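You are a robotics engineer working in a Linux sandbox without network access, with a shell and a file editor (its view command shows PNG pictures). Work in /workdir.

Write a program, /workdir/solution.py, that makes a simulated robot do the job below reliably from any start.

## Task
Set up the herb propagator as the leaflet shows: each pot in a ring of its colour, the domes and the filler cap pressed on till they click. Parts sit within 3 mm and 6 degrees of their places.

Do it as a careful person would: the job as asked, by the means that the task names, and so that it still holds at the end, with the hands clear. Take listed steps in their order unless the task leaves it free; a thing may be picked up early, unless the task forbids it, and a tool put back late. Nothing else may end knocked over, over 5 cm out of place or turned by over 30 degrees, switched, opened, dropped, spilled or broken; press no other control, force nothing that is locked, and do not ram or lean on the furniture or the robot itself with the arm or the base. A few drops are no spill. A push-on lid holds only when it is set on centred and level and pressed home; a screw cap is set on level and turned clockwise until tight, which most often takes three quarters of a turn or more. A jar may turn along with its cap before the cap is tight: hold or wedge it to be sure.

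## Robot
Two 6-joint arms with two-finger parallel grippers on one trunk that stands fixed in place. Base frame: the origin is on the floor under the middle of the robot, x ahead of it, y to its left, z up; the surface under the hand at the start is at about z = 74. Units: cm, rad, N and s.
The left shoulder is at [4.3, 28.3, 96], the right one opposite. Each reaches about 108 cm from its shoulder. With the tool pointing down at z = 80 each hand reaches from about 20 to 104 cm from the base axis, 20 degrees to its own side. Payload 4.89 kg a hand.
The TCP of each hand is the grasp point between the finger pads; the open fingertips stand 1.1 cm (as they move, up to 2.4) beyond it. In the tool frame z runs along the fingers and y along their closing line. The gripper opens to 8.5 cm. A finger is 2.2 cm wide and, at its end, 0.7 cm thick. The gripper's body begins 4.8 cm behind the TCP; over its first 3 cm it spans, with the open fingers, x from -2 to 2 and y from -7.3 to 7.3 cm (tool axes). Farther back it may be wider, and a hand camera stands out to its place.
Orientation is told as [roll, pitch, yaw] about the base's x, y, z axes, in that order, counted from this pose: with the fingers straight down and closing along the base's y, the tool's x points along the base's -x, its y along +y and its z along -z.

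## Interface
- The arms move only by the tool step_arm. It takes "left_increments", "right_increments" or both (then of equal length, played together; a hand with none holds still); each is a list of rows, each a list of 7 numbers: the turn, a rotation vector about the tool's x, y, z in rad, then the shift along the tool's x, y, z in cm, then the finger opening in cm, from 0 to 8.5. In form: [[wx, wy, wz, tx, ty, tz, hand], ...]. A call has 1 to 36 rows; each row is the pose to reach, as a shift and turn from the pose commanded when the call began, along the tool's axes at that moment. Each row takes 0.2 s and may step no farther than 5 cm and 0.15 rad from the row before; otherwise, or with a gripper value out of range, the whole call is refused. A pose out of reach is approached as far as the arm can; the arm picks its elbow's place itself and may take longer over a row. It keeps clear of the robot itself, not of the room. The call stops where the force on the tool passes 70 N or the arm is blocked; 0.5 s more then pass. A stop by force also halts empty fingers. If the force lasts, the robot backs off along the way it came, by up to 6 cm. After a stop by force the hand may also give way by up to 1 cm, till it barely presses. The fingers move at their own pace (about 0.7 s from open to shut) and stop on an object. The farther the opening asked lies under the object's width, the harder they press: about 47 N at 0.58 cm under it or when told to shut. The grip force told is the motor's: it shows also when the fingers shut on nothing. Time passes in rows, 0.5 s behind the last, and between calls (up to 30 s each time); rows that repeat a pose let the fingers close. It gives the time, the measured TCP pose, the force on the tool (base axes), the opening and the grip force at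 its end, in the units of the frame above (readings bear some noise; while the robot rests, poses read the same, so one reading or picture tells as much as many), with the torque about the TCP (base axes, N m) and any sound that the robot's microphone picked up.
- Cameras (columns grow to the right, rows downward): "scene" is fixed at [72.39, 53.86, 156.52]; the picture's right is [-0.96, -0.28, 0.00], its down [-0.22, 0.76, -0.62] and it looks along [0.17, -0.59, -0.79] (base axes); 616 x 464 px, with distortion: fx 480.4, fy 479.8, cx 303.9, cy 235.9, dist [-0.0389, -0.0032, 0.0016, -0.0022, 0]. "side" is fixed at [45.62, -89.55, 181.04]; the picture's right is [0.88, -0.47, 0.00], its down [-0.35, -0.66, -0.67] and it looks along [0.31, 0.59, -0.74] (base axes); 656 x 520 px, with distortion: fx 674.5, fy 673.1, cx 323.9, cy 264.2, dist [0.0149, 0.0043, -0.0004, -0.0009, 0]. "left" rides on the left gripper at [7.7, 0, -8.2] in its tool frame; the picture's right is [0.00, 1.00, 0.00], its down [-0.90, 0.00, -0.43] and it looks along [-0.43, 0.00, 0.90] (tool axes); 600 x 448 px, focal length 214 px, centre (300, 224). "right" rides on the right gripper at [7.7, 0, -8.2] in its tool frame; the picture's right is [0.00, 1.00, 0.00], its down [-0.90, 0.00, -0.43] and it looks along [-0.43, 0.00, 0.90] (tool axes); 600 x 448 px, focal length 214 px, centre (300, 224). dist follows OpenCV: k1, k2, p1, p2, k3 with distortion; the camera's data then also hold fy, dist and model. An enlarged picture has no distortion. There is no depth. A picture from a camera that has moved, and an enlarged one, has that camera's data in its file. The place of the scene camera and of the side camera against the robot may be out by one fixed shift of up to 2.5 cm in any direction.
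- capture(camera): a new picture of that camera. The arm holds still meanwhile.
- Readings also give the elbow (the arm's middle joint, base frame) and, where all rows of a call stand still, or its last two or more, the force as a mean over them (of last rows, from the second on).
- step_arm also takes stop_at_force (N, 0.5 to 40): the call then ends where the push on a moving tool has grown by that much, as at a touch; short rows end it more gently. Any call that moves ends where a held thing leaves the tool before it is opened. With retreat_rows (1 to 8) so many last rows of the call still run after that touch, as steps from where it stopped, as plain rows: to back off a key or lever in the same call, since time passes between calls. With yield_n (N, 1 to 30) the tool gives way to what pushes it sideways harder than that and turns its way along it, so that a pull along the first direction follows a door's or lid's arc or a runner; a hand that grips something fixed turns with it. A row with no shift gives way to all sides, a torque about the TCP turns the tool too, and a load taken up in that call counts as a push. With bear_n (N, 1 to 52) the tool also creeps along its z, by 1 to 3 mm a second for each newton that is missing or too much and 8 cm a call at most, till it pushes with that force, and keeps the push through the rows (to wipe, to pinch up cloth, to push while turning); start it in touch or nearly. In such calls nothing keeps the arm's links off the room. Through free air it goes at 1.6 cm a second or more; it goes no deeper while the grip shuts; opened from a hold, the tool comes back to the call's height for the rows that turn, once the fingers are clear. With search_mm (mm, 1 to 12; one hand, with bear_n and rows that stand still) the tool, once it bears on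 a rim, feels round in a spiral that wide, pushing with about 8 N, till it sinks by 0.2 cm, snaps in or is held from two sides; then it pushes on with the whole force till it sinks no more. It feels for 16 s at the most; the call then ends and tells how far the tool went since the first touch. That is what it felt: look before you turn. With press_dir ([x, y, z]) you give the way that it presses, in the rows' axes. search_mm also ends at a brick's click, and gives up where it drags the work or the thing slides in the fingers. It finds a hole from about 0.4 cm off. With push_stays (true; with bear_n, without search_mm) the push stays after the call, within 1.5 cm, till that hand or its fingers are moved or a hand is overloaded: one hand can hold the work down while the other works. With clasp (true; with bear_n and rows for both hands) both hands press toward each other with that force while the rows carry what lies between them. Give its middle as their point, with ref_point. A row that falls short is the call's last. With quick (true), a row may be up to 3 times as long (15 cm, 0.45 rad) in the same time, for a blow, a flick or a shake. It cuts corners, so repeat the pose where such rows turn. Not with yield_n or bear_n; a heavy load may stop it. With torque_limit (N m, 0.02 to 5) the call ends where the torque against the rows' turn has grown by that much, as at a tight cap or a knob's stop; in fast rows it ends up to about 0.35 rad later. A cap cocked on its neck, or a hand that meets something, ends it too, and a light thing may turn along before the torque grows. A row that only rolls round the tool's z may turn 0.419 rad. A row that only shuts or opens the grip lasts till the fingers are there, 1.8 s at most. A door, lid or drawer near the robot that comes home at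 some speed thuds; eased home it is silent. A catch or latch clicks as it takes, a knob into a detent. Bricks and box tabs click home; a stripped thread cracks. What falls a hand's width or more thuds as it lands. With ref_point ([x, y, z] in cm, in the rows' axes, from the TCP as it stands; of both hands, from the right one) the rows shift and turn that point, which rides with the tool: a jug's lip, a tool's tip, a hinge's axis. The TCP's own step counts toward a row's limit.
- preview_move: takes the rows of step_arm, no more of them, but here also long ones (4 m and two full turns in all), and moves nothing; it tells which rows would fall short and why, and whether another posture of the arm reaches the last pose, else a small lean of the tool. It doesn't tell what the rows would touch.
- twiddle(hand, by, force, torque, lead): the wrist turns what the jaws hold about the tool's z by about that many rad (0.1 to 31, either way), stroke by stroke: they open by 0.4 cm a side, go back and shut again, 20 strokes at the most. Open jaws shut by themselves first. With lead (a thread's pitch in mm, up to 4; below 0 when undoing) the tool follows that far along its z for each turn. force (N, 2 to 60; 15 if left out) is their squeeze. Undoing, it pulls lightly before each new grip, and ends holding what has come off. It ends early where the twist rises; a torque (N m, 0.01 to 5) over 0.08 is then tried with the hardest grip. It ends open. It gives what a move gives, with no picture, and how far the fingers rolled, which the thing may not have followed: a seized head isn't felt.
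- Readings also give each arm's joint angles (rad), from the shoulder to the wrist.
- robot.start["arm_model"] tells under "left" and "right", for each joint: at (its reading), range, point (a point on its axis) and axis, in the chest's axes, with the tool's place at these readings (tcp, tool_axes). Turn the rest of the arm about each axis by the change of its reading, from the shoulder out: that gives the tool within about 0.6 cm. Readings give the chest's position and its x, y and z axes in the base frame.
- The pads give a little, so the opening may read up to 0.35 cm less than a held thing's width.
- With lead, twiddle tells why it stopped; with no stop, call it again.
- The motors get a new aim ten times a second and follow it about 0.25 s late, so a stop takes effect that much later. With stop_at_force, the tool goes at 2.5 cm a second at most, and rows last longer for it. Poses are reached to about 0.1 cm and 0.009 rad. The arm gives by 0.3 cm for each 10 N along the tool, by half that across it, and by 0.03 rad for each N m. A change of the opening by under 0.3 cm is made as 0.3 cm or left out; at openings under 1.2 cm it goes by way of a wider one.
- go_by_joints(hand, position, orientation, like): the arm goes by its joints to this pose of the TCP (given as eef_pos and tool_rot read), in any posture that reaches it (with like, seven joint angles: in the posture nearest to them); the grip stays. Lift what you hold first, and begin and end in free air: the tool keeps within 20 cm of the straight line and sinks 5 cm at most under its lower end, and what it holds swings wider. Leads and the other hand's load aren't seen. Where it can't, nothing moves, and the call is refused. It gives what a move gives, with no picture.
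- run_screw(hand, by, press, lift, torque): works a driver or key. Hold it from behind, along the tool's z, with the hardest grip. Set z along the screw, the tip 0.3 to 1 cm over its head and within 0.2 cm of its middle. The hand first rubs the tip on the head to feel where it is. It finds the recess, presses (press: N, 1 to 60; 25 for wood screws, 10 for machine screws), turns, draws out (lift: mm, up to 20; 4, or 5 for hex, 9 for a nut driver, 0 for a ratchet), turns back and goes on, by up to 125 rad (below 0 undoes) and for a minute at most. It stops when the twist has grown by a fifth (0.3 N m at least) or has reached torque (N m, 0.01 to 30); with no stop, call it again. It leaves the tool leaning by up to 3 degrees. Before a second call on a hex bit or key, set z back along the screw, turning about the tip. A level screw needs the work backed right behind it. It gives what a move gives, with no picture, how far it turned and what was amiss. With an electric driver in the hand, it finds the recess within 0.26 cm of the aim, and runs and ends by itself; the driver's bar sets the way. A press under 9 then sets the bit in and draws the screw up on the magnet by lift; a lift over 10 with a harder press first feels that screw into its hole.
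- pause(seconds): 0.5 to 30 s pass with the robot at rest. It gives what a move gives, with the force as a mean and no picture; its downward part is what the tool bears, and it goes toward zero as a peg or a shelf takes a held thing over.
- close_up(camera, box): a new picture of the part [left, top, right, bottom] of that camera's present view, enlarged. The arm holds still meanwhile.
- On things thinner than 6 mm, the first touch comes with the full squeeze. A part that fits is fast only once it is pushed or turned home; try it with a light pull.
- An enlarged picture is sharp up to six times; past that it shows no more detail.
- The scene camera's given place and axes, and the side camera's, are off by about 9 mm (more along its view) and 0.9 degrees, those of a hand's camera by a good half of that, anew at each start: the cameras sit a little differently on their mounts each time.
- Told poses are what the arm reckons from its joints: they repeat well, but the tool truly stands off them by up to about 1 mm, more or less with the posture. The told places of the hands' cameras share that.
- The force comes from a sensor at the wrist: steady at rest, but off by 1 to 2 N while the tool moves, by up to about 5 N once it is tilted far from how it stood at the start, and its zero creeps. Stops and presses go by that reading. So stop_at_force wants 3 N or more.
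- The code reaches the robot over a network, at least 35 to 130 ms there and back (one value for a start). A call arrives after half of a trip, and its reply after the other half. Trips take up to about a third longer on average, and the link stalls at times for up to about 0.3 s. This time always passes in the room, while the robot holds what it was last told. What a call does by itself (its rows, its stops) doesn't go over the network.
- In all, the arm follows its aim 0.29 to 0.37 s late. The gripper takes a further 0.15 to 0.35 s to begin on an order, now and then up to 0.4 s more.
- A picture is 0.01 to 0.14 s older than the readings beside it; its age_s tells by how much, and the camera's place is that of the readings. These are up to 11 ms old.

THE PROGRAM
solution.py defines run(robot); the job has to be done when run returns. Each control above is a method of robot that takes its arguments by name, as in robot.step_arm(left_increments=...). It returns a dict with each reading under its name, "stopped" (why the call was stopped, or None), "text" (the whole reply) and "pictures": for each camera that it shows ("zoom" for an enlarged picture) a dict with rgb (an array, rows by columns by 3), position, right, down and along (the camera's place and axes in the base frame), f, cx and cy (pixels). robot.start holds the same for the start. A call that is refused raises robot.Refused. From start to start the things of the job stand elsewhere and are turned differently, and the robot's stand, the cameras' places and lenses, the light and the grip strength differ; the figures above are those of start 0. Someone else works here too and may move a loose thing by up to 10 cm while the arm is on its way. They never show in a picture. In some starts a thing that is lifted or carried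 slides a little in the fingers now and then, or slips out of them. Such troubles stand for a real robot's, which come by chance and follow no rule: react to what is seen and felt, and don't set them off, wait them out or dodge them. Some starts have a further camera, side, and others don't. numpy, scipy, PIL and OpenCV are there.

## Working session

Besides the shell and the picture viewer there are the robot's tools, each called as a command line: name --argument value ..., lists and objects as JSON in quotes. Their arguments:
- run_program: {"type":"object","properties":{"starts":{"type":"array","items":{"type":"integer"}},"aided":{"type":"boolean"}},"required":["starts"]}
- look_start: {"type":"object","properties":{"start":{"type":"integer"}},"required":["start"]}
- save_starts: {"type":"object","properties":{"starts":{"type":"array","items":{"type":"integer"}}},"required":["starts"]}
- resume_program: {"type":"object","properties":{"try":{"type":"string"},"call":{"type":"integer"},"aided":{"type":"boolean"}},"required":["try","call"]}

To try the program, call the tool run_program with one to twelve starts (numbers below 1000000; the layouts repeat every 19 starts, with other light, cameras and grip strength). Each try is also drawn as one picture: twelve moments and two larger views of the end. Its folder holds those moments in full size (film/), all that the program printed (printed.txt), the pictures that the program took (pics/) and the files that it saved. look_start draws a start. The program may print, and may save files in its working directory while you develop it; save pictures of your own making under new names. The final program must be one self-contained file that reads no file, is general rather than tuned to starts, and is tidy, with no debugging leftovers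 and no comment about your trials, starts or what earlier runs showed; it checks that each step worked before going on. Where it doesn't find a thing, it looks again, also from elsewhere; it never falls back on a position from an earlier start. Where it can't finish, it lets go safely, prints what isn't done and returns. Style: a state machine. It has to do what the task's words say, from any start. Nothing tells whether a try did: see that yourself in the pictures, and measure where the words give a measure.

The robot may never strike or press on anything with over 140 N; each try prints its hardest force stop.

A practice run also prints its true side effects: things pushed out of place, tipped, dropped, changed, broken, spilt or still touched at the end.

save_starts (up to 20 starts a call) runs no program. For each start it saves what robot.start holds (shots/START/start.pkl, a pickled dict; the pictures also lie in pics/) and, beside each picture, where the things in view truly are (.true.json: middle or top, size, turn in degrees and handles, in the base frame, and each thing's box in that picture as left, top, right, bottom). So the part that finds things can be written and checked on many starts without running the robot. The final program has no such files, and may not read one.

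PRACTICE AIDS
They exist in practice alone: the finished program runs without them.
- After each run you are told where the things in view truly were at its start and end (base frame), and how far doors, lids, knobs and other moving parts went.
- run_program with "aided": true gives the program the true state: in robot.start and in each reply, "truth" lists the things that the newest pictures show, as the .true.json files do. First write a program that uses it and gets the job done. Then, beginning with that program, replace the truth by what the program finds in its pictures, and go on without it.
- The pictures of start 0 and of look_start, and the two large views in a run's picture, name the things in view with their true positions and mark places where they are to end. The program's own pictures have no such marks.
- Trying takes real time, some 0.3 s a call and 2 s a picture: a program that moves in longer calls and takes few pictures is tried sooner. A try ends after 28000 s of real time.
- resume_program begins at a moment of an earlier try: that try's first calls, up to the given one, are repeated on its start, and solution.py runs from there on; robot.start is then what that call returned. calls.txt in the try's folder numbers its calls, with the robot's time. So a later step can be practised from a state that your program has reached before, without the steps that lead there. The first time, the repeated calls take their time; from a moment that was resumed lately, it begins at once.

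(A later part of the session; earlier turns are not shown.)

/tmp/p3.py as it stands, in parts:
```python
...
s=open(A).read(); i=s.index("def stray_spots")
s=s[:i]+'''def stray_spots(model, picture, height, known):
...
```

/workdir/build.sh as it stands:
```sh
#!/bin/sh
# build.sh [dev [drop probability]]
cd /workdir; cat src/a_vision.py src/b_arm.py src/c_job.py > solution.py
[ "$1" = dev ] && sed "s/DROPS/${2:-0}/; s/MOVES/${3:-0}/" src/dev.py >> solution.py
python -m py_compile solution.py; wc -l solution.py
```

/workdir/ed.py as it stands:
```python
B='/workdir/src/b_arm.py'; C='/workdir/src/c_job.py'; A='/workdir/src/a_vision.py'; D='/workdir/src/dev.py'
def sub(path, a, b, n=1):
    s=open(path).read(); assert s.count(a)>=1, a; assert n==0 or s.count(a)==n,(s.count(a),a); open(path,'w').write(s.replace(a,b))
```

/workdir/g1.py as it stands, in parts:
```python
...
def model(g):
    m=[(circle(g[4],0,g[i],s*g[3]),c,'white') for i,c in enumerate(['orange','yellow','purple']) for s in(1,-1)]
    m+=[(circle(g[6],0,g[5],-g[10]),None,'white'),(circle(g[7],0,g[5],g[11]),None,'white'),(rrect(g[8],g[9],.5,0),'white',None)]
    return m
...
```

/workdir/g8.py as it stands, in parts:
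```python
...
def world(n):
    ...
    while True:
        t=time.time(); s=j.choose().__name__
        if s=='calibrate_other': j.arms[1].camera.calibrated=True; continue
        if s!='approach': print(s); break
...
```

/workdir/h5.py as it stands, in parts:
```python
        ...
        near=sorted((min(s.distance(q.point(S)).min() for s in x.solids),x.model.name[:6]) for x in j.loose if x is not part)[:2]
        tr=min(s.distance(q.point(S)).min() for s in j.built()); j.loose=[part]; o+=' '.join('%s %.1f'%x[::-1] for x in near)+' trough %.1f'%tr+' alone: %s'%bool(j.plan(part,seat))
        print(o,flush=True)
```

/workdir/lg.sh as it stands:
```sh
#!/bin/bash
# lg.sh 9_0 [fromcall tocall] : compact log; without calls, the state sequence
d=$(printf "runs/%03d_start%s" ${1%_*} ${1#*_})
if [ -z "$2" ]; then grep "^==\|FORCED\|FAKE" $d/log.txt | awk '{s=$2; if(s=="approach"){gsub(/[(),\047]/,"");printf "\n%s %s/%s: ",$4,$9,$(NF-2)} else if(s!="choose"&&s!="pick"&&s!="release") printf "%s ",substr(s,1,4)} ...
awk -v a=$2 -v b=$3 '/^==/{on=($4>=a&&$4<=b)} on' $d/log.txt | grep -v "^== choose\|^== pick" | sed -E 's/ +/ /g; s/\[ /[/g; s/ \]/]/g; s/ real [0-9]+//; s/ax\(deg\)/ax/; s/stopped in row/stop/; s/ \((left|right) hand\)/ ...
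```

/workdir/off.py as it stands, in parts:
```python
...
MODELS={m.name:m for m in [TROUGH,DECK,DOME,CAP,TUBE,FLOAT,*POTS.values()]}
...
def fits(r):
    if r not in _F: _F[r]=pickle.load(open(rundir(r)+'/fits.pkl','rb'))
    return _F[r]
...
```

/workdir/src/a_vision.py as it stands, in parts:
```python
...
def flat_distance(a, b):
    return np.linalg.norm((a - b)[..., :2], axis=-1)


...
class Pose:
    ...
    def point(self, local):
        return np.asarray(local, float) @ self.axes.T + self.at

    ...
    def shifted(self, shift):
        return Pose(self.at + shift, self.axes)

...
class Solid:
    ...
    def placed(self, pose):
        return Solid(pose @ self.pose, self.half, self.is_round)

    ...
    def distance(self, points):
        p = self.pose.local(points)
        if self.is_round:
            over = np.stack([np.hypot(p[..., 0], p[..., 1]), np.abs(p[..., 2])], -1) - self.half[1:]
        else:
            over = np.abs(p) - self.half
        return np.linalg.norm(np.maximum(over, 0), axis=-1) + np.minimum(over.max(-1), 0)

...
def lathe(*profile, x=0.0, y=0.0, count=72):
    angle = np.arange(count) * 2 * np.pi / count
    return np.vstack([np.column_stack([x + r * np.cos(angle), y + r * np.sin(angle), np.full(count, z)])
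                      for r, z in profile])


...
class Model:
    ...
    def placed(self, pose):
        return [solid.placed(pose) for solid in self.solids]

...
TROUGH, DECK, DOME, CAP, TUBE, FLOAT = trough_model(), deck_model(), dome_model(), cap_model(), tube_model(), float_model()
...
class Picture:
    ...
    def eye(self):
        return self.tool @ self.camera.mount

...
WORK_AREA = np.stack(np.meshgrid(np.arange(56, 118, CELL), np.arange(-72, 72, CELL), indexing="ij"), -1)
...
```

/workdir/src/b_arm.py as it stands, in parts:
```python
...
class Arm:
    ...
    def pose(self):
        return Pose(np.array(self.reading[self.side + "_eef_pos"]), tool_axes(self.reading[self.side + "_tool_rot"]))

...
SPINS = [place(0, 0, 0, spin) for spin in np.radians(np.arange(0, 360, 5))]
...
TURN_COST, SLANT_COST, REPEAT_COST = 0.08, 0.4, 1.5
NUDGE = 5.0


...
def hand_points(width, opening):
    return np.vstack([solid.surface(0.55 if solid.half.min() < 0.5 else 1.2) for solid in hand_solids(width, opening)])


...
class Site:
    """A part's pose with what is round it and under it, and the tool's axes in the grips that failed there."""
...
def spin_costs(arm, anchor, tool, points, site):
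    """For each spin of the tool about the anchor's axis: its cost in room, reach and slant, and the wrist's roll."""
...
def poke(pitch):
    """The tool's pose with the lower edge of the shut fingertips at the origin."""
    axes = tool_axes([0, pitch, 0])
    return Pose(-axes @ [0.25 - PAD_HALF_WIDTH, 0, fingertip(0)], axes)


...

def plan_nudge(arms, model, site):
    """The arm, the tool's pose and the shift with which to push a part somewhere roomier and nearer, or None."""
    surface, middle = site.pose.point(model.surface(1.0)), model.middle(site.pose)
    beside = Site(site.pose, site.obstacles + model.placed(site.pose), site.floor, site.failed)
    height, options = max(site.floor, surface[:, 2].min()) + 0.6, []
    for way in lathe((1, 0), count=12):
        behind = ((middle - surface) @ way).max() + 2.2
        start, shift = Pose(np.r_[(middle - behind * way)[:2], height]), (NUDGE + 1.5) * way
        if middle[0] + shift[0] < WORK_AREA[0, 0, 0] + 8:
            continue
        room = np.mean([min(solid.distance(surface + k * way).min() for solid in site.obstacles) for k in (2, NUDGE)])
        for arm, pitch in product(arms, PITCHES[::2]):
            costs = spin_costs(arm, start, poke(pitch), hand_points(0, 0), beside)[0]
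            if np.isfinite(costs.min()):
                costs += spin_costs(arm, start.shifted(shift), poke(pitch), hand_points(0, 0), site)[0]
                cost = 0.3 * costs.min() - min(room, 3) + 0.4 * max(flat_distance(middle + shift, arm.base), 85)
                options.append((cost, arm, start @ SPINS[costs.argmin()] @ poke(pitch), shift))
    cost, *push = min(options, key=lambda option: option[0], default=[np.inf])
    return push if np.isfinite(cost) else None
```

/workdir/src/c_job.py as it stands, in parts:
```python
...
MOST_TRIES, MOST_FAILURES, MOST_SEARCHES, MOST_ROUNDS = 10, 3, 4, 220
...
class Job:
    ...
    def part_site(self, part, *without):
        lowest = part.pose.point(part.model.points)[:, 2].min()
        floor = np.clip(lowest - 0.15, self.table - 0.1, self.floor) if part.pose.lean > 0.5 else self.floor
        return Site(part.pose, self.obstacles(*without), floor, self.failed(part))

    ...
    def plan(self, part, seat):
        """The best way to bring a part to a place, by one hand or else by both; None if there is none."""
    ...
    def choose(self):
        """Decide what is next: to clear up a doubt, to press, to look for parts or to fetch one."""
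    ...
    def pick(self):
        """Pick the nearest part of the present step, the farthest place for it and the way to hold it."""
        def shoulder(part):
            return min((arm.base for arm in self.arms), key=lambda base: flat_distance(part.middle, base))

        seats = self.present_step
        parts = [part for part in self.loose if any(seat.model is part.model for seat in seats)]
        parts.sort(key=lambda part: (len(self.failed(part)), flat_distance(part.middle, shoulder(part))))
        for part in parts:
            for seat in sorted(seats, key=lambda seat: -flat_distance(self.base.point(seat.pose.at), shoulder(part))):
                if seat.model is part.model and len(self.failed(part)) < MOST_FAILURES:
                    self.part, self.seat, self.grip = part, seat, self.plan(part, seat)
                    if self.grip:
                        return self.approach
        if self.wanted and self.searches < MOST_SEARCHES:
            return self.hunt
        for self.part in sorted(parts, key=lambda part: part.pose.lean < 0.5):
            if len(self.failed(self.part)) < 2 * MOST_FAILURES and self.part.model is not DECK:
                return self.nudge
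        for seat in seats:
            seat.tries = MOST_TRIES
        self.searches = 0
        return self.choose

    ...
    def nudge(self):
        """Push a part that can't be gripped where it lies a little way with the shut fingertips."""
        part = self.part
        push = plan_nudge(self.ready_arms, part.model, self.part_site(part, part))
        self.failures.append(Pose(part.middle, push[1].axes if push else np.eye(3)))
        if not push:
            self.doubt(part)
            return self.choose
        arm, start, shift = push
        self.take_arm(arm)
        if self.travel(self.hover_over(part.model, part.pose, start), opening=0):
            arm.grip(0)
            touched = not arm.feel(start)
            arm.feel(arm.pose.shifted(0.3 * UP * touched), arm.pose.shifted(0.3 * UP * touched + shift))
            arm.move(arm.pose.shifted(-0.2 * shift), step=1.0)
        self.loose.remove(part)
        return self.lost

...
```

```bash
cd /workdir && cat > /tmp/p.py <<'E'
from ed import *
sub(C, " < 2 * MOST_FAILURES and self.part.model is not DECK:", " < 2 * MOST_FAILURES:")
sub(C, "        push = plan_nudge(self.ready_arms,", "        push = part.model is not DECK and plan_nudge(self.ready_arms,")
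sub("g8.py", "s=j.choose().__name__\n", "j.rounds=0; s=j.choose(); s=(s() if s.__name__=='pick' else s).__name__\n")
sub("h5.py", "j.loose=[part]; o+=", "t=time.time(); pu=plan_nudge(j.ready_arms,m,j.part_site(part,part)); nu=' NUDGE %s %s slant %.1f %.0fs'%(pu[0].side[0],pu[2][:2].round(1),np.pi-pu[1].lean,time.time()-t) if pu else ' NO NUDGE'\n        if pu: part.pose=q.shifted(pu[2]*5/6.5); nu+=' then %s'%bool(j.plan(part,seat))\n        o+=")
sub("h5.py", "+' alone: %s'%bool(j.plan(part,seat))", "+nu")
E
PYTHONPATH=. python /tmp/p.py && (timeout 550 python h5.py 1 42 > /tmp/a.txt 2>&1 & timeout 550 python h5.py 2 42 > /tmp/b.txt 2>&1; wait); cat /tmp/a.txt /tmp/b.txt
```

```text
18 orange pot  lean 180 head 147 [113. -32.] 0s purple 8.6 yellow 9.4 trough 25.7 NO NUDGE
 6 orange pot  lean 90 head  73 [101. -34.] 1s orange 1.9 yellow 4.6 trough 16.4 NUDGE r [-3.3 -5.6] slant 0.4 4s then True
 9 filler cap  lean 59 head 353 [88. 20.] 2s gauge  2.8 float 10.2 trough 6.8 NUDGE l [0.  6.5] slant 0.2 12s then True
 5 filler cap  lean 59 head 196 [90. 17.] 4s gauge  4.2 float 11.4 trough 3.1 NUDGE l [-3.2  5.6] slant 0.2 11s then True
17 orange pot  lean 75 head 279 [109. -20.] 0s yellow 2.9 orange 9.3 trough 18.0 NUDGE r [ 5.6 -3.3] slant 0.8 2s then False
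13 orange pot  lean 75 head 356 [ 90. -34.] 1s dome 1.2 yellow 2.6 trough 13.1 NUDGE r [-5.6 -3.2] slant 0.2 9s then True
 8 orange pot  lean 75 head  63 [ 96. -37.] 1s yellow 0.2 orange 1.2 trough 17.1 NUDGE r [-5.6 -3.2] slant 0.2 7s then False
11 orange pot  lean 75 head 301 [112. -45.] 0s yellow 3.3 orange 10.5 trough 27.4 NUDGE r [0.  6.5] slant 0.8 1s then False
 5 orange pot  lean 75 head  75 [113. -48.] 0s yellow 8.2 purple 10.5 trough 33.7 NUDGE r [3.3 5.6] slant 1.0 1s then False
15 filler cap  lean 59 head 164 [86. 26.] 3s gauge  0.7 float 7.9 trough 7.5 NUDGE l [0.  6.5] slant 0.2 13s then True
 8 orange pot  lean 75 head 294 [104. -30.] 1s yellow 0.6 purple 8.7 trough 13.7 NUDGE r [-3.3 -5.6] slant 0.6 4s then True
 8 filler cap  lean 59 head  31 [86. 17.] 1s gauge  1.5 float 8.5 trough 4.1 NUDGE l [3.3 5.6] slant 0.2 13s then True
```

```bash
cd /workdir && for d in runs/009_* runs/018_* runs/019_*; do grep -B4 "left the tool" $d/log.txt | grep "#" | tail -n +1 | sed -E 's/ +/ /g' | cut -c1-135 | sed "s|^|${d#runs/0} |"; done; python - <<'E'
exec(open('g8.py').read().split("if __name__")[0])
import collections
far=[]
for n in range(19):
    j=world(n); far.append(sorted((round(min(flat_distance(p.pose.at,a.base) for a in j.arms)) for p in j.loose if 'pot' in p.model.name),reverse=True)[:3])
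print(far)
E
```

```text
09_start11  #81 138s r 1rows [ 84.62 -54.67 79.75] [-0. 0.2 -2.88] F [1.2, -0.3, 0.3] gap 4.76 16.7 
09_start11  #82 140s r 5rows [ 84.58 -54.62 88.7 ] [-0. 0.2 -2.88] F [0.9, -0.4, -1.3] gap 4.76 18.0 
09_start11  #83 143s r 36rows [ 84.94 -42.4 88.67] [ 0.18 -0.05 -1.27] F [0.5, -0.4, 0.0] gap 4.4 0.1 ['stopped in row 13 (right hand): the held t
09_start6  #82 145s r 14rows [ 90.91 -42.23 80.13] [ 0. 0.2 -2.96] F [-0.1, -0.4, 0.6] gap 6.12 0.0 
09_start6  #84 147s r 1rows [ 90.91 -42.23 80.15] [ 0. 0.2 -2.96] F [-0.4, -0.4, 0.6] gap 4.73 17.6 
09_start6  #85 148s r 5rows [ 90.91 -42.23 88.12] [ 0.01 0.21 -2.96] F [0.0, -0.4, 0.0] gap 4.44 0.1 ['stopped in row 5 (right hand): the held th
09_start6  #122 207s r 15rows [ 94.34 -49.25 79.69] [0.01 0.2 2.18] F [0.3, -0.7, 0.5] gap 6.12 0.0 
09_start6  #124 209s r 1rows [ 94.34 -49.26 79.7 ] [0.01 0.2 2.18] F [0.2, -0.7, 0.6] gap 4.73 17.7 
09_start6  #125 211s r 5rows [ 94.33 -49.23 89.05] [0. 0.2 2.18] F [0.6, -1.4, -0.7] gap 4.44 0.1 ['stopped in row 5 (right hand): the held thing
19_start3  #253 465s r 15rows [107.19 -50.63 79.71] [ 0. 0.49 -3.05] F [-0.5, 0.5, -0.3] gap 6.16 0.0 
19_start3  #255 467s r 1rows [107.19 -50.62 79.71] [ 0. 0.49 -3.05] F [-0.7, 0.7, -0.1] gap 4.76 17.8 
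19_start3  #256 469s r 5rows [107.15 -50.54 88.55] [ 0. 0.49 -3.05] F [-0.5, 0.2, -0.9] gap 4.48 0.1 ['stopped in row 5 (right hand): the held th
19_start5  #119 219s r 15rows [ 88.46 -23.13 80.07] [ 0.01 0.21 -2.22] F [-0.3, 0.0, 1.2] gap 6.12 0.0 
19_start5  #121 221s r 1rows [ 88.45 -23.13 80.09] [ 0. 0.21 -2.23] F [0.0, -0.3, 0.8] gap 4.76 20.6 
19_start5  #122 222s r 5rows [ 88.4 -23.14 88.06] [ 0.01 0.21 -2.22] F [-0.3, 0.2, 1.0] gap 4.53 0.1 ['stopped in row 5 (right hand): the held th
19_start5  #186 327s r 16rows [105.49 -36.33 79.63] [ 0. 0.5 -2.96] F [-0.9, -0.6, 1.5] gap 6.12 0.0 
19_start5  #188 329s r 1rows [105.49 -36.35 79.64] [-0. 0.51 -2.97] F [-1.0, -0.9, 1.6] gap 4.81 16.4 
19_start5  #189 330s r 5rows [105.54 -36.31 89.13] [-0.01 0.5 -2.97] F [-0.6, -0.6, 1.3] gap 4.39 0.0 ['stopped in row 5 (right hand): the held t
[[104, 100, 94], [102, 96, 94], [106, 106, 97], [106, 103, 102], [105, 105, 94], [106, 101, 93], [97, 94, 90], [104, 101, 94], [105, 95, 92], [107, 97, 94], [104, 96, 93], [106, 106, 94], [106, 105, 101], [103, 95, 93], [104, 102, 95], [106, 105, 95], [104, 95, 87], [105, 105, 105], [106, 95, 94]]
```

```bash
cd /workdir && cat > /tmp/p.py <<'E'
from ed import *
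s=open(B).read(); i=s.index("def plan_nudge")
s=s[:i]+'''def plan_nudge(arm, model, site):
    """The tool's pose and the shift with which to push a part somewhere roomier and nearer, or None."""
    surface, middle = site.pose.point(model.surface(1.0)), model.middle(site.pose)
    beside = Site(site.pose, site.obstacles + model.placed(site.pose), site.floor, site.failed)
    height, options = max(site.floor, surface[:, 2].min()) + 0.6, []
    for way in lathe((1, 0), count=24):
        behind = ((middle - surface) @ way).max() + 1.8
        start, shift = Pose(np.r_[(middle - behind * way)[:2], height]), (NUDGE + 1) * way
        before, after = (max(flat_distance(spot, arm.base), EASY_REACH) for spot in (middle, middle + shift))
        if after > before + 0.3 or middle[0] + shift[0] < WORK_AREA[0, 0, 0] + 8:
            continue
        room = np.mean([min(solid.distance(surface + k * way).min() for solid in site.obstacles) for k in (2, NUDGE)])
        for pitch in (0.2, 0.5, 0.8, 1.0):
            costs = spin_costs(arm, start, poke(pitch), hand_points(0, 0), beside)[0]
            if np.isfinite(costs.min()):
                costs += spin_costs(arm, start.shifted(shift), poke(pitch), hand_points(0, 0), site)[0]
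            if np.isfinite(costs.min()):
                cost = 0.3 * costs.min() - min(room, 3) + 0.4 * after
                options.append((cost, start @ SPINS[costs.argmin()] @ poke(pitch), shift))
                break
    return min(options, key=lambda option: option[0])[1:] if options else None
'''
open(B,"w").write(s)
sub(B,"NUDGE = 5.0\n","NUDGE, EASY_REACH = 5.0, 90.0\n")
sub(C,'''        push = part.model is not DECK and plan_nudge(self.ready_arms, part.model, self.part_site(part, part))
        self.failures.append(Pose(part.middle, push[1].axes if push else np.eye(3)))
''','''        arm = min(self.ready_arms, key=lambda arm: flat_distance(part.middle, arm.base))
        push = part.model is not DECK and plan_nudge(arm, part.model, self.part_site(part, part))
        self.failures.append(Pose(part.middle, push[0].axes if push else np.eye(3)))
''')
sub(C,"        arm, start, shift = push\n","        start, shift = push\n")
sub("h5.py","pu=plan_nudge(j.ready_arms,m,j.part_site(part,part)); nu=' NUDGE %s %s slant %.1f %.0fs'%(pu[0].side[0],pu[2][:2].round(1),np.pi-pu[1].lean,time.time()-t)","pu=plan_nudge(min(j.arms,key=lambda a:flat_distance(a.base,q.at)),m,j.part_site(part,part)); nu=' NUDGE %s slant %.1f %.0fs'%(pu[1][:2].round(1),np.pi-pu[0].lean,time.time()-t)")
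sub("h5.py","pu[2]*5/6.5","pu[1]*5/6")
E
PYTHONPATH=. python /tmp/p.py && (timeout 550 python h5.py 1 42 > /tmp/a.txt 2>&1 & timeout 550 python h5.py 2 42 > /tmp/b.txt 2>&1; wait); cat /tmp/a.txt /tmp/b.txt | sed -E 's/ +/ /g'; timeout 200 python g8.py 2 | tail -4 | cut -c1-150; ./build.sh dev 0 0
```

```text
18 orange pot lean 180 head 147 [113. -32.] 1s purple 8.6 yellow 9.4 trough 25.7 NO NUDGE
 6 orange pot lean 90 head 73 [101. -34.] 1s orange 1.9 yellow 4.6 trough 16.4 NUDGE [-3. -5.2] slant 0.5 2s then True
 9 filler cap lean 59 head 353 [88. 20.] 2s gauge 2.8 float 10.2 trough 6.8 NUDGE [1.6 5.8] slant 0.2 6s then True
 5 filler cap lean 59 head 196 [90. 17.] 3s gauge 4.2 float 11.4 trough 3.1 NUDGE [-1.6 5.8] slant 0.2 4s then False
17 orange pot lean 75 head 279 [109. -20.] 0s yellow 2.9 orange 9.3 trough 18.0 NO NUDGE
13 orange pot lean 75 head 356 [ 90. -34.] 1s dome 1.2 yellow 2.6 trough 13.1 NUDGE [4.2 4.2] slant 0.2 8s then True
 8 orange pot lean 75 head 63 [ 96. -37.] 1s yellow 0.2 orange 1.2 trough 17.1 NUDGE [-1.6 5.8] slant 0.2 3s then True
11 orange pot lean 75 head 301 [112. -45.] 0s yellow 3.3 orange 10.5 trough 27.4 NUDGE [0. 6.] slant 0.8 0s then False
 5 orange pot lean 75 head 75 [113. -48.] 0s yellow 8.2 purple 10.5 trough 33.7 NUDGE [0. 6.] slant 1.0 0s then False
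15 filler cap lean 59 head 164 [86. 26.] 3s gauge 0.7 float 7.9 trough 7.5 NUDGE [ 4.2 -4.2] slant 0.2 13s then False
 8 orange pot lean 75 head 294 [104. -30.] 1s yellow 0.6 purple 8.7 trough 13.7 NUDGE [-4.2 4.2] slant 0.8 1s then True
 8 filler cap lean 59 head 31 [86. 17.] 1s gauge 1.5 float 8.5 trough 4.1 NUDGE [4.2 4.2] slant 0.2 10s then True
dome        front purple ring r [ 83.7 -14.9] cost 1.30 pitch 0.2 rolls -2.14 -2.88 str 69.2 70.2 [1.59 9.  ] [0.9 9. ] 2.8s
gauge tube in LEVEL           l [83.  30.6] cost 0.76 pitch 0.3 rolls 1.77 2.59 str 66.8 76.4 [1.52 9.  ] [1.43 9.  ] 1.1s
float      in the gauge tube  l [76.  30.5] cost 0.85 pitch 0.3 rolls 2.70 2.77 str 54.4 75.9 [7.72 9.  ] [2.52 9.  ] 0.7s
inspect
1859 solution.py
```

run_program --starts '[30,31,32,33,34,35,36,37,21,25]'

```text
start 30: the program ran to its end; ended at 595 s after 359 calls; force stops 0; side effects: none; picture: runs/022_start30/film.png
truly, at the start (base frame, cm): propagator trough middle [82.7, -8.4, 76.1], turned -89.0 degrees; gauge tube middle [83.0, 14.3, 78.2], turned -90.0 degrees; red-tipped float middle [76.0, 14.3, 79.3], turned -90.0 degrees; pot deck middle [88.5, 27.5, 75.8], turned 0.0 degrees; orange basil pot middle [112.1, -49.0, 76.7], turned -151.0 degrees; orange basil pot middle [96.4, -41.5, 77.1], turned 156.0 degrees; yellow parsley pot middle [111.4, -35.6, 76.7], turned 65.0 degrees; yellow parsley pot middle [98.9, -29.9, 77.1], turned -90.0 degrees; purple chive pot middle [95.7, -53.8, 76.7], turned -3.0 degrees; purple chive pot middle [85.1, -54.7, 76.7], turned 178.0 degrees; clear dome middle [83.7, -29.9, 76.8], turned -90.0 degrees; clear dome middle [83.7, -38.5, 76.8], turned -90.0 degrees; blue filler cap middle [90.0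, 14.3, 75.6], turned -90.0 degrees; clear dome middle [83.7, -47.1, 76.8], turned -90.0 degrees; clear dome middle [76.1, -29.9, 76.8], turned -90.0 degrees; clear dome middle [76.1, -38.5, 76.8], turned -90.0 degrees
truly, at the end (base frame, cm): propagator trough middle [82.7, -8.4, 76.1], turned -89.0 degrees; gauge tube middle [86.5, -20.0, 78.4], turned -114.0 degrees; red-tipped float middle [86.5, -19.9, 79.3], turned -114.0 degrees; pot deck middle [82.7, -8.3, 78.8], turned -89.0 degrees; orange basil pot middle [79.0, 2.1, 77.5], turned -156.0 degrees; orange basil pot middle [86.3, 2.1, 77.5], turned 146.0 degrees; yellow parsley pot middle [79.1, -5.5, 77.5], turned -69.0 degrees; yellow parsley pot middle [86.3, -5.4, 77.5], turned -74.0 degrees; purple chive pot middle [79.3, -13.1, 77.5], turned 52.0 degrees; purple chive pot middle [86.4, -13.0, 77.5], turned -146.0 degrees; clear dome middle [79.3, -13.1, 82.0], turned -109.0 degrees; clear dome middle [79.0, 2.1, 82.0], turned -91.0 degrees; blue filler cap middle [79.3, -20.1, 78.2], turned -84.0 degrees; clear dome middle [79.1, -5.5, 82.0], turned -47.0 degrees; clear dome middle [86.4, -13.0, 82.0], turned -58.0 degrees; clear dome middle [86.3, 2.1, 82.0], turned -43.0 degrees
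The propagator is set up.
approach:19 grasp:17 carry:17 align:16 insert:16 check:15 press:7 search:1 lost:1 hunt:1 examine:1 inspect:1 drops 0 moves 0 sim 595 real 852 calls 359

start 31: the program ran to its end; ended at 1098 s after 585 calls; force stops 0; side effects: none; picture: runs/022_start31/film.png
truly, at the start (base frame, cm): propagator trough middle [85.0, 7.0, 76.1], turned -90.0 degrees; gauge tube middle [82.7, 31.0, 78.2], turned -90.0 degrees; red-tipped float middle [75.7, 31.1, 79.3], turned -90.0 degrees; pot deck middle [88.2, 44.2, 75.8], turned 0.0 degrees; orange basil pot middle [99.7, -26.2, 77.1], turned 126.0 degrees; orange basil pot middle [107.3, -35.9, 76.7], turned -56.0 degrees; yellow parsley pot middle [91.1, -38.3, 76.7], turned 31.0 degrees; yellow parsley pot middle [109.9, -20.0, 76.7], turned 116.0 degrees; purple chive pot middle [110.0, -28.3, 76.7], turned 97.0 degrees; purple chive pot middle [90.6, -14.4, 77.1], turned -91.0 degrees; clear dome middle [83.0, -14.3, 76.8], turned -91.0 degrees; clear dome middle [82.8, -22.9, 76.8], turned -91.0 degrees; blue filler cap middle [89.7, 31.0, 75.6], turned -90.0 degrees; clear dome middle [82.6, -31.5, 76.8], turned -91.0 degrees; clear dome middle [75.4, -14.1, 76.8], turned -91.0 degrees; clear dome middle [75.2, -22.7, 76.8], turned -91.0 degrees
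truly, at the end (base frame, cm): propagator trough middle [85.0, 7.0, 76.1], turned -90.0 degrees; gauge tube middle [88.8, -4.6, 78.4], turned -116.0 degrees; red-tipped float middle [88.8, -4.5, 79.3], turned -117.0 degrees; pot deck middle [85.1, 7.1, 78.8], turned -90.0 degrees; orange basil pot middle [108.3, -31.1, 76.7], turned 12.0 degrees; orange basil pot middle [88.8, 17.5, 77.5], turned -17.0 degrees; yellow parsley pot middle [88.7, 10.0, 77.5], turned 51.0 degrees; yellow parsley pot middle [81.6, 9.9, 77.5], turned 76.0 degrees; purple chive pot middle [81.6, 2.3, 77.5], turned 137.0 degrees; purple chive pot middle [88.8, 2.3, 77.5], turned -41.0 degrees; clear dome middle [83.0, -14.3, 76.8], turned -91.0 degrees; clear dome middle [81.6, 2.3, 82.0], turned -76.0 degrees; blue filler cap middle [81.6, -4.7, 78.2], turned 65.0 degrees; clear dome middle [81.6, 9.9, 82.0], turned -146.0 degrees; clear dome middle [88.8, 2.3, 82.0], turned -81.0 degrees; clear dome middle [88.7, 10.0, 82.0], turned -69.0 degrees
Not done: orange pot in the front orange ring; dome on the pot in the front orange ring
approach:15 grasp:15 carry:15 align:14 insert:14 check:13 press:6 search:4 lost:1 hunt:6 examine:16 inspect:1 drops 0 moves 0 sim 1098 real 1437 calls 585

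start 32: the program ran to its end; ended at 517 s after 336 calls; force stops 0; side effects: none; picture: runs/022_start32/film.png
truly, at the start (base frame, cm): propagator trough middle [83.6, -4.0, 76.1], turned -89.0 degrees; gauge tube middle [83.0, 19.3, 78.2], turned -90.0 degrees; red-tipped float middle [76.0, 19.3, 79.3], turned -90.0 degrees; pot deck middle [88.5, 32.5, 75.8], turned 0.0 degrees; orange basil pot middle [108.9, -38.6, 76.7], turned -8.0 degrees; orange basil pot middle [90.4, -34.4, 77.1], turned -88.0 degrees; yellow parsley pot middle [90.6, -41.4, 77.1], turned 161.0 degrees; yellow parsley pot middle [99.6, -28.5, 77.1], turned 57.0 degrees; purple chive pot middle [99.0, -39.1, 77.1], turned -25.0 degrees; purple chive pot middle [90.2, -25.8, 77.1], turned -88.0 degrees; clear dome middle [82.6, -26.1, 76.8], turned -88.0 degrees; clear dome middle [82.8, -34.7, 76.8], turned -88.0 degrees; blue filler cap middle [90.0, 19.3, 75.6], turned -90.0 degrees; clear dome middle [83.1, -43.3, 76.8], turned -88.0 degrees; clear dome middle [75.0, -26.3, 76.8], turned -88.0 degrees; clear dome middle [75.2, -34.9, 76.8], turned -88.0 degrees
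truly, at the end (base frame, cm): propagator trough middle [85.8, -3.4, 76.1], turned -91.0 degrees; gauge tube middle [89.5, -15.3, 78.4], turned -111.0 degrees; red-tipped float middle [89.5, -15.3, 79.3], turned -116.0 degrees; pot deck middle [85.9, -3.5, 78.8], turned -90.0 degrees; orange basil pot middle [82.3, 7.0, 77.5], turned -88.0 degrees; orange basil pot middle [89.6, 6.9, 77.5], turned -70.0 degrees; yellow parsley pot middle [89.5, -0.7, 77.5], turned 56.0 degrees; yellow parsley pot middle [82.3, -0.6, 77.5], turned 157.0 degrees; purple chive pot middle [82.3, -8.3, 77.5], turned 34.0 degrees; purple chive pot middle [89.5, -8.2, 77.5], turned 144.0 degrees; clear dome middle [82.3, -8.3, 82.0], turned 34.0 degrees; clear dome middle [82.3, -0.6, 82.0], turned -105.0 degrees; blue filler cap middle [82.2, -15.2, 78.2], turned 150.0 degrees; clear dome middle [89.5, -8.2, 82.0], turned -65.0 degrees; clear dome middle [82.3, 7.0, 82.0], turned -68.0 degrees; clear dome middle [89.5, -0.7, 82.0], turned -46.0 degrees
The propagator is set up.
approach:16 grasp:16 carry:16 align:16 insert:16 check:15 press:7 search:1 inspect:1 drops 0 moves 0 sim 517 real 798 calls 336

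start 33: the program ran to its end; ended at 539 s after 354 calls; force stops 0; side effects: none; picture: runs/022_start33/film.png
truly, at the start (base frame, cm): propagator trough middle [85.0, 2.0, 76.1], turned -90.0 degrees; gauge tube middle [82.5, 25.4, 78.2], turned -90.0 degrees; red-tipped float middle [75.5, 25.4, 79.3], turned -90.0 degrees; pot deck middle [87.9, 38.6, 75.8], turned 0.0 degrees; orange basil pot middle [99.3, -24.9, 77.1], turned -79.0 degrees; orange basil pot middle [91.0, -28.4, 77.1], turned -90.0 degrees; yellow parsley pot middle [91.9, -44.6, 76.7], turned -120.0 degrees; yellow parsley pot middle [107.7, -21.0, 76.7], turned -40.0 degrees; purple chive pot middle [107.6, -41.8, 76.7], turned 126.0 degrees; purple chive pot middle [91.0, -19.8, 77.1], turned -90.0 degrees; clear dome middle [83.4, -19.9, 76.8], turned -90.0 degrees; clear dome middle [83.5, -28.5, 76.8], turned -90.0 degrees; blue filler cap middle [89.5, 25.5, 75.6], turned -90.0 degrees; clear dome middle [83.5, -37.1, 76.8], turned -90.0 degrees; clear dome middle [75.8, -19.9, 76.8], turned -90.0 degrees; clear dome middle [75.9, -28.5, 76.8], turned -90.0 degrees
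truly, at the end (base frame, cm): propagator trough middle [85.0, 2.0, 76.1], turned -90.0 degrees; gauge tube middle [88.7, -9.8, 78.4], turned -115.0 degrees; red-tipped float middle [88.7, -9.7, 79.3], turned -113.0 degrees; pot deck middle [85.1, 2.0, 78.8], turned -90.0 degrees; orange basil pot middle [81.6, 12.3, 77.5], turned -59.0 degrees; orange basil pot middle [88.7, 12.4, 77.5], turned -65.0 degrees; yellow parsley pot middle [88.7, 4.7, 77.5], turned -100.0 degrees; yellow parsley pot middle [81.6, 4.8, 77.5], turned -28.0 degrees; purple chive pot middle [81.6, -2.9, 77.5], turned 150.0 degrees; purple chive pot middle [88.8, -2.8, 77.5], turned -74.0 degrees; clear dome middle [81.6, -2.9, 82.0], turned -78.0 degrees; clear dome middle [81.6, 4.8, 82.0], turned -69.0 degrees; blue filler cap middle [81.5, -9.8, 78.2], turned 140.0 degrees; clear dome middle [88.8, -2.8, 82.0], turned -69.0 degrees; clear dome middle [81.6, 12.3, 82.0], turned -71.0 degrees; clear dome middle [88.7, 4.7, 82.0], turned -37.0 degrees
The propagator is set up.
approach:17 grasp:17 carry:17 align:16 insert:16 check:15 press:7 search:1 lost:1 hunt:1 examine:1 inspect:1 drops 0 moves 0 sim 539 real 828 calls 354

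start 34: the program ran to its end; ended at 548 s after 344 calls; force stops 0; side effects: none; picture: runs/022_start34/film.png
truly, at the start (base frame, cm): propagator trough middle [85.0, 2.0, 76.1], turned -90.0 degrees; gauge tube middle [83.0, 24.3, 78.2], turned -90.0 degrees; red-tipped float middle [76.0, 24.3, 79.3], turned -90.0 degrees; pot deck middle [88.5, 37.5, 75.8], turned 0.0 degrees; orange basil pot middle [95.3, -27.6, 77.1], turned 145.0 degrees; orange basil pot middle [110.2, -27.5, 76.7], turned -62.0 degrees; yellow parsley pot middle [91.3, -37.1, 77.1], turned -90.0 degrees; yellow parsley pot middle [98.9, -19.9, 77.1], turned -90.0 degrees; purple chive pot middle [112.0, -42.0, 76.7], turned 103.0 degrees; purple chive pot middle [91.3, -19.9, 77.1], turned -90.0 degrees; clear dome middle [83.7, -19.9, 76.8], turned -90.0 degrees; clear dome middle [83.7, -28.5, 76.8], turned -90.0 degrees; blue filler cap middle [90.0, 24.3, 75.6], turned -90.0 degrees; clear dome middle [83.7, -37.1, 76.8], turned -90.0 degrees; clear dome middle [76.1, -19.9, 76.8], turned -90.0 degrees; clear dome middle [76.1, -28.5, 76.8], turned -90.0 degrees
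truly, at the end (base frame, cm): propagator trough middle [85.0, 2.0, 76.1], turned -90.0 degrees; gauge tube middle [88.6, -9.9, 78.4], turned -111.0 degrees; red-tipped float middle [88.5, -9.9, 79.3], turned -111.0 degrees; pot deck middle [85.0, 1.9, 78.8], turned -90.0 degrees; orange basil pot middle [88.6, 12.3, 77.5], turned 171.0 degrees; orange basil pot middle [81.4, 12.3, 77.5], turned -37.0 degrees; yellow parsley pot middle [88.6, 4.7, 77.5], turned -70.0 degrees; yellow parsley pot middle [81.4, 4.7, 77.5], turned -140.0 degrees; purple chive pot middle [81.4, -2.9, 77.5], turned 127.0 degrees; purple chive pot middle [88.6, -2.9, 77.5], turned -55.0 degrees; clear dome middle [81.4, -2.9, 82.0], turned -76.0 degrees; clear dome middle [81.4, 4.7, 82.0], turned -100.0 degrees; blue filler cap middle [81.4, -9.9, 78.2], turned -76.0 degrees; clear dome middle [88.6, -2.9, 82.0], turned -47.0 degrees; clear dome middle [81.4, 12.3, 82.0], turned -69.0 degrees; clear dome middle [88.6, 4.7, 82.0], turned -41.0 degrees
The propagator is set up.
approach:16 grasp:16 carry:16 align:16 insert:16 check:15 press:7 search:1 inspect:1 drops 0 moves 0 sim 548 real 802 calls 344

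start 35: the program ran to its end; ended at 563 s after 347 calls; force stops 0; side effects: none; picture: runs/022_start35/film.png
truly, at the start (base frame, cm): propagator trough middle [85.0, -3.0, 76.1], turned -90.0 degrees; gauge tube middle [83.0, 19.3, 78.2], turned -90.0 degrees; red-tipped float middle [76.0, 19.3, 79.3], turned -90.0 degrees; pot deck middle [88.5, 32.5, 75.8], turned 0.0 degrees; orange basil pot middle [85.5, -48.9, 76.7], turned -96.0 degrees; orange basil pot middle [91.3, -33.5, 77.1], turned -90.0 degrees; yellow parsley pot middle [91.3, -42.1, 77.1], turned -90.0 degrees; yellow parsley pot middle [109.2, -32.5, 76.7], turned -135.0 degrees; purple chive pot middle [101.3, -44.9, 77.1], turned -162.0 degrees; purple chive pot middle [91.3, -24.9, 77.1], turned -90.0 degrees; clear dome middle [83.7, -24.9, 76.8], turned -90.0 degrees; clear dome middle [83.7, -33.5, 76.8], turned -90.0 degrees; blue filler cap middle [90.0, 19.3, 75.6], turned -90.0 degrees; clear dome middle [83.7, -42.1, 76.8], turned -90.0 degrees; clear dome middle [76.1, -24.9, 76.8], turned -90.0 degrees; clear dome middle [76.1, -33.5, 76.8], turned -90.0 degrees
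truly, at the end (base frame, cm): propagator trough middle [85.1, -3.0, 76.1], turned -90.0 degrees; gauge tube middle [88.9, -14.7, 78.4], turned -110.0 degrees; red-tipped float middle [88.9, -14.6, 79.3], turned -115.0 degrees; pot deck middle [85.2, -2.9, 78.8], turned -90.0 degrees; orange basil pot middle [88.8, 7.5, 77.5], turned -90.0 degrees; orange basil pot middle [81.6, 7.5, 77.5], turned -64.0 degrees; yellow parsley pot middle [88.8, -0.1, 77.5], turned -65.0 degrees; yellow parsley pot middle [81.6, -0.2, 77.5], turned -115.0 degrees; purple chive pot middle [81.7, -7.7, 77.5], turned -136.0 degrees; purple chive pot middle [88.8, -7.7, 77.5], turned -54.0 degrees; clear dome middle [81.7, -7.7, 82.0], turned -79.0 degrees; clear dome middle [81.6, -0.2, 82.0], turned -106.0 degrees; blue filler cap middle [81.7, -14.7, 78.2], turned 155.0 degrees; clear dome middle [88.8, -7.7, 82.0], turned -71.0 degrees; clear dome middle [81.6, 7.5, 82.0], turned -69.0 degrees; clear dome middle [88.8, -0.1, 82.0], turned -44.0 degrees
The propagator is set up.
approach:16 grasp:16 carry:17 align:17 insert:17 check:15 press:7 search:1 inspect:1 drops 0 moves 0 sim 563 real 838 calls 347

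start 36: the program ran to its end; ended at 594 s after 355 calls; force stops 0; side effects: none; picture: runs/022_start36/film.png
truly, at the start (base frame, cm): propagator trough middle [83.2, 7.1, 76.1], turned -87.0 degrees; gauge tube middle [83.0, 29.3, 78.2], turned -90.0 degrees; red-tipped float middle [76.0, 29.3, 79.3], turned -90.0 degrees; pot deck middle [88.5, 42.5, 75.8], turned 0.0 degrees; orange basil pot middle [96.2, -25.7, 77.1], turned -135.0 degrees; orange basil pot middle [108.1, -18.8, 76.7], turned -96.0 degrees; yellow parsley pot middle [111.3, -38.0, 76.7], turned -43.0 degrees; yellow parsley pot middle [110.3, -26.9, 76.7], turned -156.0 degrees; purple chive pot middle [93.7, -33.5, 77.1], turned -38.0 degrees; purple chive pot middle [90.4, -15.9, 77.1], turned -91.0 degrees; clear dome middle [82.8, -15.7, 76.8], turned -91.0 degrees; clear dome middle [82.6, -24.3, 76.8], turned -91.0 degrees; blue filler cap middle [90.0, 29.3, 75.6], turned -90.0 degrees; clear dome middle [82.5, -32.9, 76.8], turned -91.0 degrees; clear dome middle [75.2, -15.6, 76.8], turned -91.0 degrees; clear dome middle [75.0, -24.2, 76.8], turned -91.0 degrees
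truly, at the end (base frame, cm): propagator trough middle [83.2, 7.1, 76.1], turned -87.0 degrees; gauge tube middle [87.6, -4.5, 78.4], turned -112.0 degrees; red-tipped float middle [87.5, -4.5, 79.3], turned -112.0 degrees; pot deck middle [83.3, 7.1, 78.8], turned -87.0 degrees; orange basil pot middle [86.3, 17.6, 77.5], turned -171.0 degrees; orange basil pot middle [79.1, 17.3, 77.5], turned -69.0 degrees; yellow parsley pot middle [86.8, 10.0, 77.5], turned 15.0 degrees; yellow parsley pot middle [79.5, 9.6, 77.5], turned -167.0 degrees; purple chive pot middle [87.1, 2.5, 77.5], turned 10.0 degrees; purple chive pot middle [80.0, 2.1, 77.5], turned -68.0 degrees; clear dome middle [80.0, 2.1, 82.0], turned -77.0 degrees; clear dome middle [79.5, 9.6, 82.0], turned -67.0 degrees; blue filler cap middle [80.3, -4.9, 78.2], turned 133.0 degrees; clear dome middle [87.1, 2.5, 82.0], turned -48.0 degrees; clear dome middle [79.1, 17.3, 82.0], turned -66.0 degrees; clear dome middle [86.8, 10.0, 82.0], turned -25.0 degrees
The propagator is set up.
approach:19 grasp:16 carry:16 align:16 insert:16 check:15 press:7 search:1 give_up_grip:1 inspect:1 drops 0 moves 0 sim 594 real 860 calls 355

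start 37: the program ran to its end; ended at 541 s after 342 calls; force stops 0; side effects: none; picture: runs/022_start37/film.png
truly, at the start (base frame, cm): propagator trough middle [85.0, 2.0, 76.1], turned -90.0 degrees; gauge tube middle [82.4, 25.3, 78.2], turned -87.0 degrees; red-tipped float middle [75.4, 24.9, 79.3], turned -87.0 degrees; pot deck middle [87.1, 38.8, 75.8], turned 3.0 degrees; orange basil pot middle [111.5, -33.1, 76.7], turned -64.0 degrees; orange basil pot middle [91.3, -28.5, 77.1], turned -90.0 degrees; yellow parsley pot middle [92.3, -39.9, 77.1], turned 122.0 degrees; yellow parsley pot middle [100.5, -38.6, 77.1], turned -85.0 degrees; purple chive pot middle [99.6, -31.4, 77.1], turned -115.0 degrees; purple chive pot middle [91.3, -19.9, 77.1], turned -90.0 degrees; clear dome middle [83.7, -19.9, 76.8], turned -90.0 degrees; clear dome middle [83.7, -28.5, 76.8], turned -90.0 degrees; blue filler cap middle [89.4, 25.7, 75.6], turned -87.0 degrees; clear dome middle [83.7, -37.1, 76.8], turned -90.0 degrees; clear dome middle [76.1, -19.9, 76.8], turned -90.0 degrees; clear dome middle [76.1, -28.5, 76.8], turned -90.0 degrees
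truly, at the end (base frame, cm): propagator trough middle [85.1, 2.0, 76.1], turned -90.0 degrees; gauge tube middle [88.7, -10.0, 78.4], turned -112.0 degrees; red-tipped float middle [88.7, -9.9, 79.3], turned -111.0 degrees; pot deck middle [85.2, 1.9, 78.8], turned -90.0 degrees; orange basil pot middle [81.7, 12.3, 77.5], turned -35.0 degrees; orange basil pot middle [88.9, 12.3, 77.5], turned -65.0 degrees; yellow parsley pot middle [88.8, 4.6, 77.5], turned 146.0 degrees; yellow parsley pot middle [81.6, 4.7, 77.5], turned -86.0 degrees; purple chive pot middle [81.7, -2.9, 77.5], turned -100.0 degrees; purple chive pot middle [88.8, -3.0, 77.5], turned -61.0 degrees; clear dome middle [81.7, -2.9, 82.0], turned -73.0 degrees; clear dome middle [81.6, 4.7, 82.0], turned -101.0 degrees; blue filler cap middle [81.5, -9.9, 78.2], turned -82.0 degrees; clear dome middle [88.8, -3.0, 82.0], turned -45.0 degrees; clear dome middle [81.7, 12.3, 82.0], turned -68.0 degrees; clear dome middle [88.8, 4.6, 82.0], turned -40.0 degrees
The propagator is set up.
approach:17 grasp:16 carry:16 align:16 insert:16 check:15 press:7 search:1 inspect:1 drops 0 moves 0 sim 541 real 810 calls 342

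start 21: the program ran to its end; ended at 551 s after 337 calls; force stops 0; side effects: none; picture: runs/022_start21/film.png
truly, at the start (base frame, cm): propagator trough middle [82.8, 6.9, 76.1], turned -92.0 degrees; gauge tube middle [83.0, 30.6, 78.2], turned -89.0 degrees; red-tipped float middle [76.0, 30.5, 79.3], turned -89.0 degrees; pot deck middle [88.3, 43.9, 75.8], turned 1.0 degrees; orange basil pot middle [102.3, -26.9, 77.1], turned 92.0 degrees; orange basil pot middle [111.3, -34.6, 76.7], turned -55.0 degrees; yellow parsley pot middle [94.1, -38.9, 76.7], turned 44.0 degrees; yellow parsley pot middle [98.9, -14.9, 77.1], turned -90.0 degrees; purple chive pot middle [109.8, -22.1, 76.7], turned -7.0 degrees; purple chive pot middle [91.3, -14.9, 77.1], turned -90.0 degrees; clear dome middle [83.7, -14.9, 76.8], turned -90.0 degrees; clear dome middle [83.7, -23.5, 76.8], turned -90.0 degrees; blue filler cap middle [90.0, 30.7, 75.6], turned -89.0 degrees; clear dome middle [83.7, -32.1, 76.8], turned -90.0 degrees; clear dome middle [76.1, -14.9, 76.8], turned -90.0 degrees; clear dome middle [76.1, -23.5, 76.8], turned -90.0 degrees
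truly, at the end (base frame, cm): propagator trough middle [82.9, 6.8, 76.1], turned -92.0 degrees; gauge tube middle [86.1, -5.3, 78.4], turned -108.0 degrees; red-tipped float middle [86.1, -5.4, 79.3], turned -146.0 degrees; pot deck middle [83.0, 6.7, 78.8], turned -92.0 degrees; orange basil pot middle [86.9, 16.9, 77.5], turned 121.0 degrees; orange basil pot middle [79.8, 17.2, 77.5], turned 8.0 degrees; yellow parsley pot middle [86.7, 9.4, 77.5], turned 67.0 degrees; yellow parsley pot middle [79.5, 9.7, 77.5], turned -77.0 degrees; purple chive pot middle [79.2, 2.0, 77.5], turned 11.0 degrees; purple chive pot middle [86.4, 1.7, 77.5], turned -67.0 degrees; clear dome middle [79.2, 2.0, 82.0], turned -76.0 degrees; clear dome middle [79.5, 9.7, 82.0], turned 0.0 degrees; blue filler cap middle [78.9, -5.0, 78.2], turned -46.0 degrees; clear dome middle [86.4, 1.7, 82.0], turned -14.0 degrees; clear dome middle [79.8, 17.2, 82.0], turned -71.0 degrees; clear dome middle [86.7, 9.4, 82.0], turned -65.0 degrees
The propagator is set up.
approach:16 grasp:16 carry:16 align:16 insert:16 check:15 press:7 search:1 inspect:1 drops 0 moves 0 sim 551 real 815 calls 337

start 25: the program ran to its end; ended at 532 s after 332 calls; force stops 0; side effects: none; picture: runs/022_start25/film.png
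truly, at the start (base frame, cm): propagator trough middle [84.4, -2.9, 76.1], turned -89.0 degrees; gauge tube middle [83.0, 19.3, 78.2], turned -90.0 degrees; red-tipped float middle [76.0, 19.3, 79.3], turned -90.0 degrees; pot deck middle [88.5, 32.5, 75.8], turned 0.0 degrees; orange basil pot middle [102.3, -34.5, 77.1], turned -68.0 degrees; orange basil pot middle [95.4, -31.0, 77.1], turned 179.0 degrees; yellow parsley pot middle [91.3, -42.1, 77.1], turned -90.0 degrees; yellow parsley pot middle [98.9, -24.9, 77.1], turned -90.0 degrees; purple chive pot middle [94.5, -49.6, 76.7], turned 91.0 degrees; purple chive pot middle [91.3, -24.9, 77.1], turned -90.0 degrees; clear dome middle [83.7, -24.9, 76.8], turned -90.0 degrees; clear dome middle [83.7, -33.5, 76.8], turned -90.0 degrees; blue filler cap middle [90.0, 19.3, 75.6], turned -90.0 degrees; clear dome middle [83.7, -42.1, 76.8], turned -90.0 degrees; clear dome middle [76.1, -24.9, 76.8], turned -90.0 degrees; clear dome middle [76.1, -33.5, 76.8], turned -90.0 degrees
truly, at the end (base frame, cm): propagator trough middle [84.5, -2.9, 76.1], turned -89.0 degrees; gauge tube middle [88.4, -14.7, 78.4], turned -114.0 degrees; red-tipped float middle [88.4, -14.7, 79.3], turned -114.0 degrees; pot deck middle [84.6, -3.0, 78.8], turned -89.0 degrees; orange basil pot middle [80.8, 7.3, 77.5], turned -42.0 degrees; orange basil pot middle [88.0, 7.5, 77.5], turned -160.0 degrees; yellow parsley pot middle [88.2, -0.1, 77.5], turned -64.0 degrees; yellow parsley pot middle [80.9, -0.2, 77.5], turned 16.0 degrees; purple chive pot middle [81.1, -7.8, 77.5], turned 123.0 degrees; purple chive pot middle [88.3, -7.7, 77.5], turned -54.0 degrees; clear dome middle [81.1, -7.8, 82.0], turned -99.0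 degrees; clear dome middle [80.9, -0.2, 82.0], turned 18.0 degrees; blue filler cap middle [81.2, -14.8, 78.2], turned 151.0 degrees; clear dome middle [88.3, -7.7, 82.0], turned -16.0 degrees; clear dome middle [80.8, 7.3, 82.0], turned -69.0 degrees; clear dome middle [88.2, -0.1, 82.0], turned -69.0 degrees
The propagator is set up.
approach:16 grasp:16 carry:16 align:16 insert:16 check:15 press:7 search:1 inspect:1 drops 0 moves 0 sim 532 real 777 calls 332
```

```bash
cd /workdir && mkdir -p bak/v22 && cp src/*.py bak/v22/; ./lg.sh 22_31 | cut -c1-170; grep -n "^== lost" runs/022_start31/log.txt | cut -c1-80; awk '/^== lost/{on=1} on&&/clues/{print; if(++n>7)exit}' runs/022_start31/log.txt | cut -c1-200; python - <<'E'
exec(open('off.py').read())
r='22_31'; F=fits(r); seen=set()
for k,f in enumerate(F):
    if f['state']=='examine' and len(f['pics'])==3 and f['pics'][0][0] not in seen:
        seen.add(f['pics'][0][0]); i,g=max(((i,g) for i,g in enumerate(F[k:k+9],k) if g['pics']==f['pics']),key=lambda x:x[1]['score']); m=MODELS[g['model']]; p=Pose(*g['pose'])
        if g['score']>.3: print(i,m.name,'s%.2f lean %.0f'%(g['score'],np.degrees(p.lean)),m.middle(p).round(1),'low %.2f'%p.point(m.surface(.8))[:,2].min())
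E
```

```text
find find 
19 deck/the: gras carr alig inse chec cali 
48 filler/in: gras carr alig inse chec pres sear 
119 orange/orange: gras carr lost hunt exam exam exam exam exam 
164 orange/orange: gras carr alig inse chec sear hunt exam 
232 yellow/yellow: gras carr alig inse chec sear hunt exam exam 
309 purple/purple: gras carr alig inse chec sear hunt exam exam hunt exam exam hunt exam exam exam exam 
563 float/gauge: gras carr alig inse chec insp fini 

208:== lost call 127 t 240 real 298 ('orange pot', 'in the back orange ring', 1)
      clues [('purple pot', [111.0, -28.2, 76.5]), ('orange pot', [108.8, -31.5, 76.5]), ('orange pot', [95.5, -61.5, 76.5]), ('orange pot', [104.5, -61.8, 76.5]), ('orange pot', [113.2, -58.5, 76.5])
      clues [('orange pot', [108.8, -31.5, 76.5]), ('orange pot', [95.5, -61.5, 76.5]), ('orange pot', [104.5, -61.8, 76.5]), ('orange pot', [113.2, -58.5, 76.5])]
      clues [('orange pot', [95.5, -61.5, 76.5]), ('orange pot', [104.5, -61.8, 76.5]), ('orange pot', [113.2, -58.5, 76.5])]
      clues [('orange pot', [104.5, -61.8, 76.5]), ('orange pot', [113.2, -58.5, 76.5])]
      clues [('orange pot', [113.2, -58.5, 76.5])]
      clues [('orange pot', [59.8, 18.8, 76.5])]
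      clues [('orange pot', [56.0, 33.5, 76.5]), ('orange pot', [59.8, 19.0, 76.5])]
      clues [('orange pot', [59.8, 19.0, 76.5])]
85 purple pot s0.88 lean 2 [111.8 -28.4  77.5] low 74.18
86 orange pot s0.89 lean 179 [108.6 -31.6  76.1] low 72.81
110 orange pot s0.37 lean 78 [111.7 -55.3  74.2] low 71.60
168 orange pot s0.37 lean 100 [59.6 29.2 74.8] low 72.24
201 orange pot s0.93 lean 179 [108.3 -31.1  76.2] low 72.83
```

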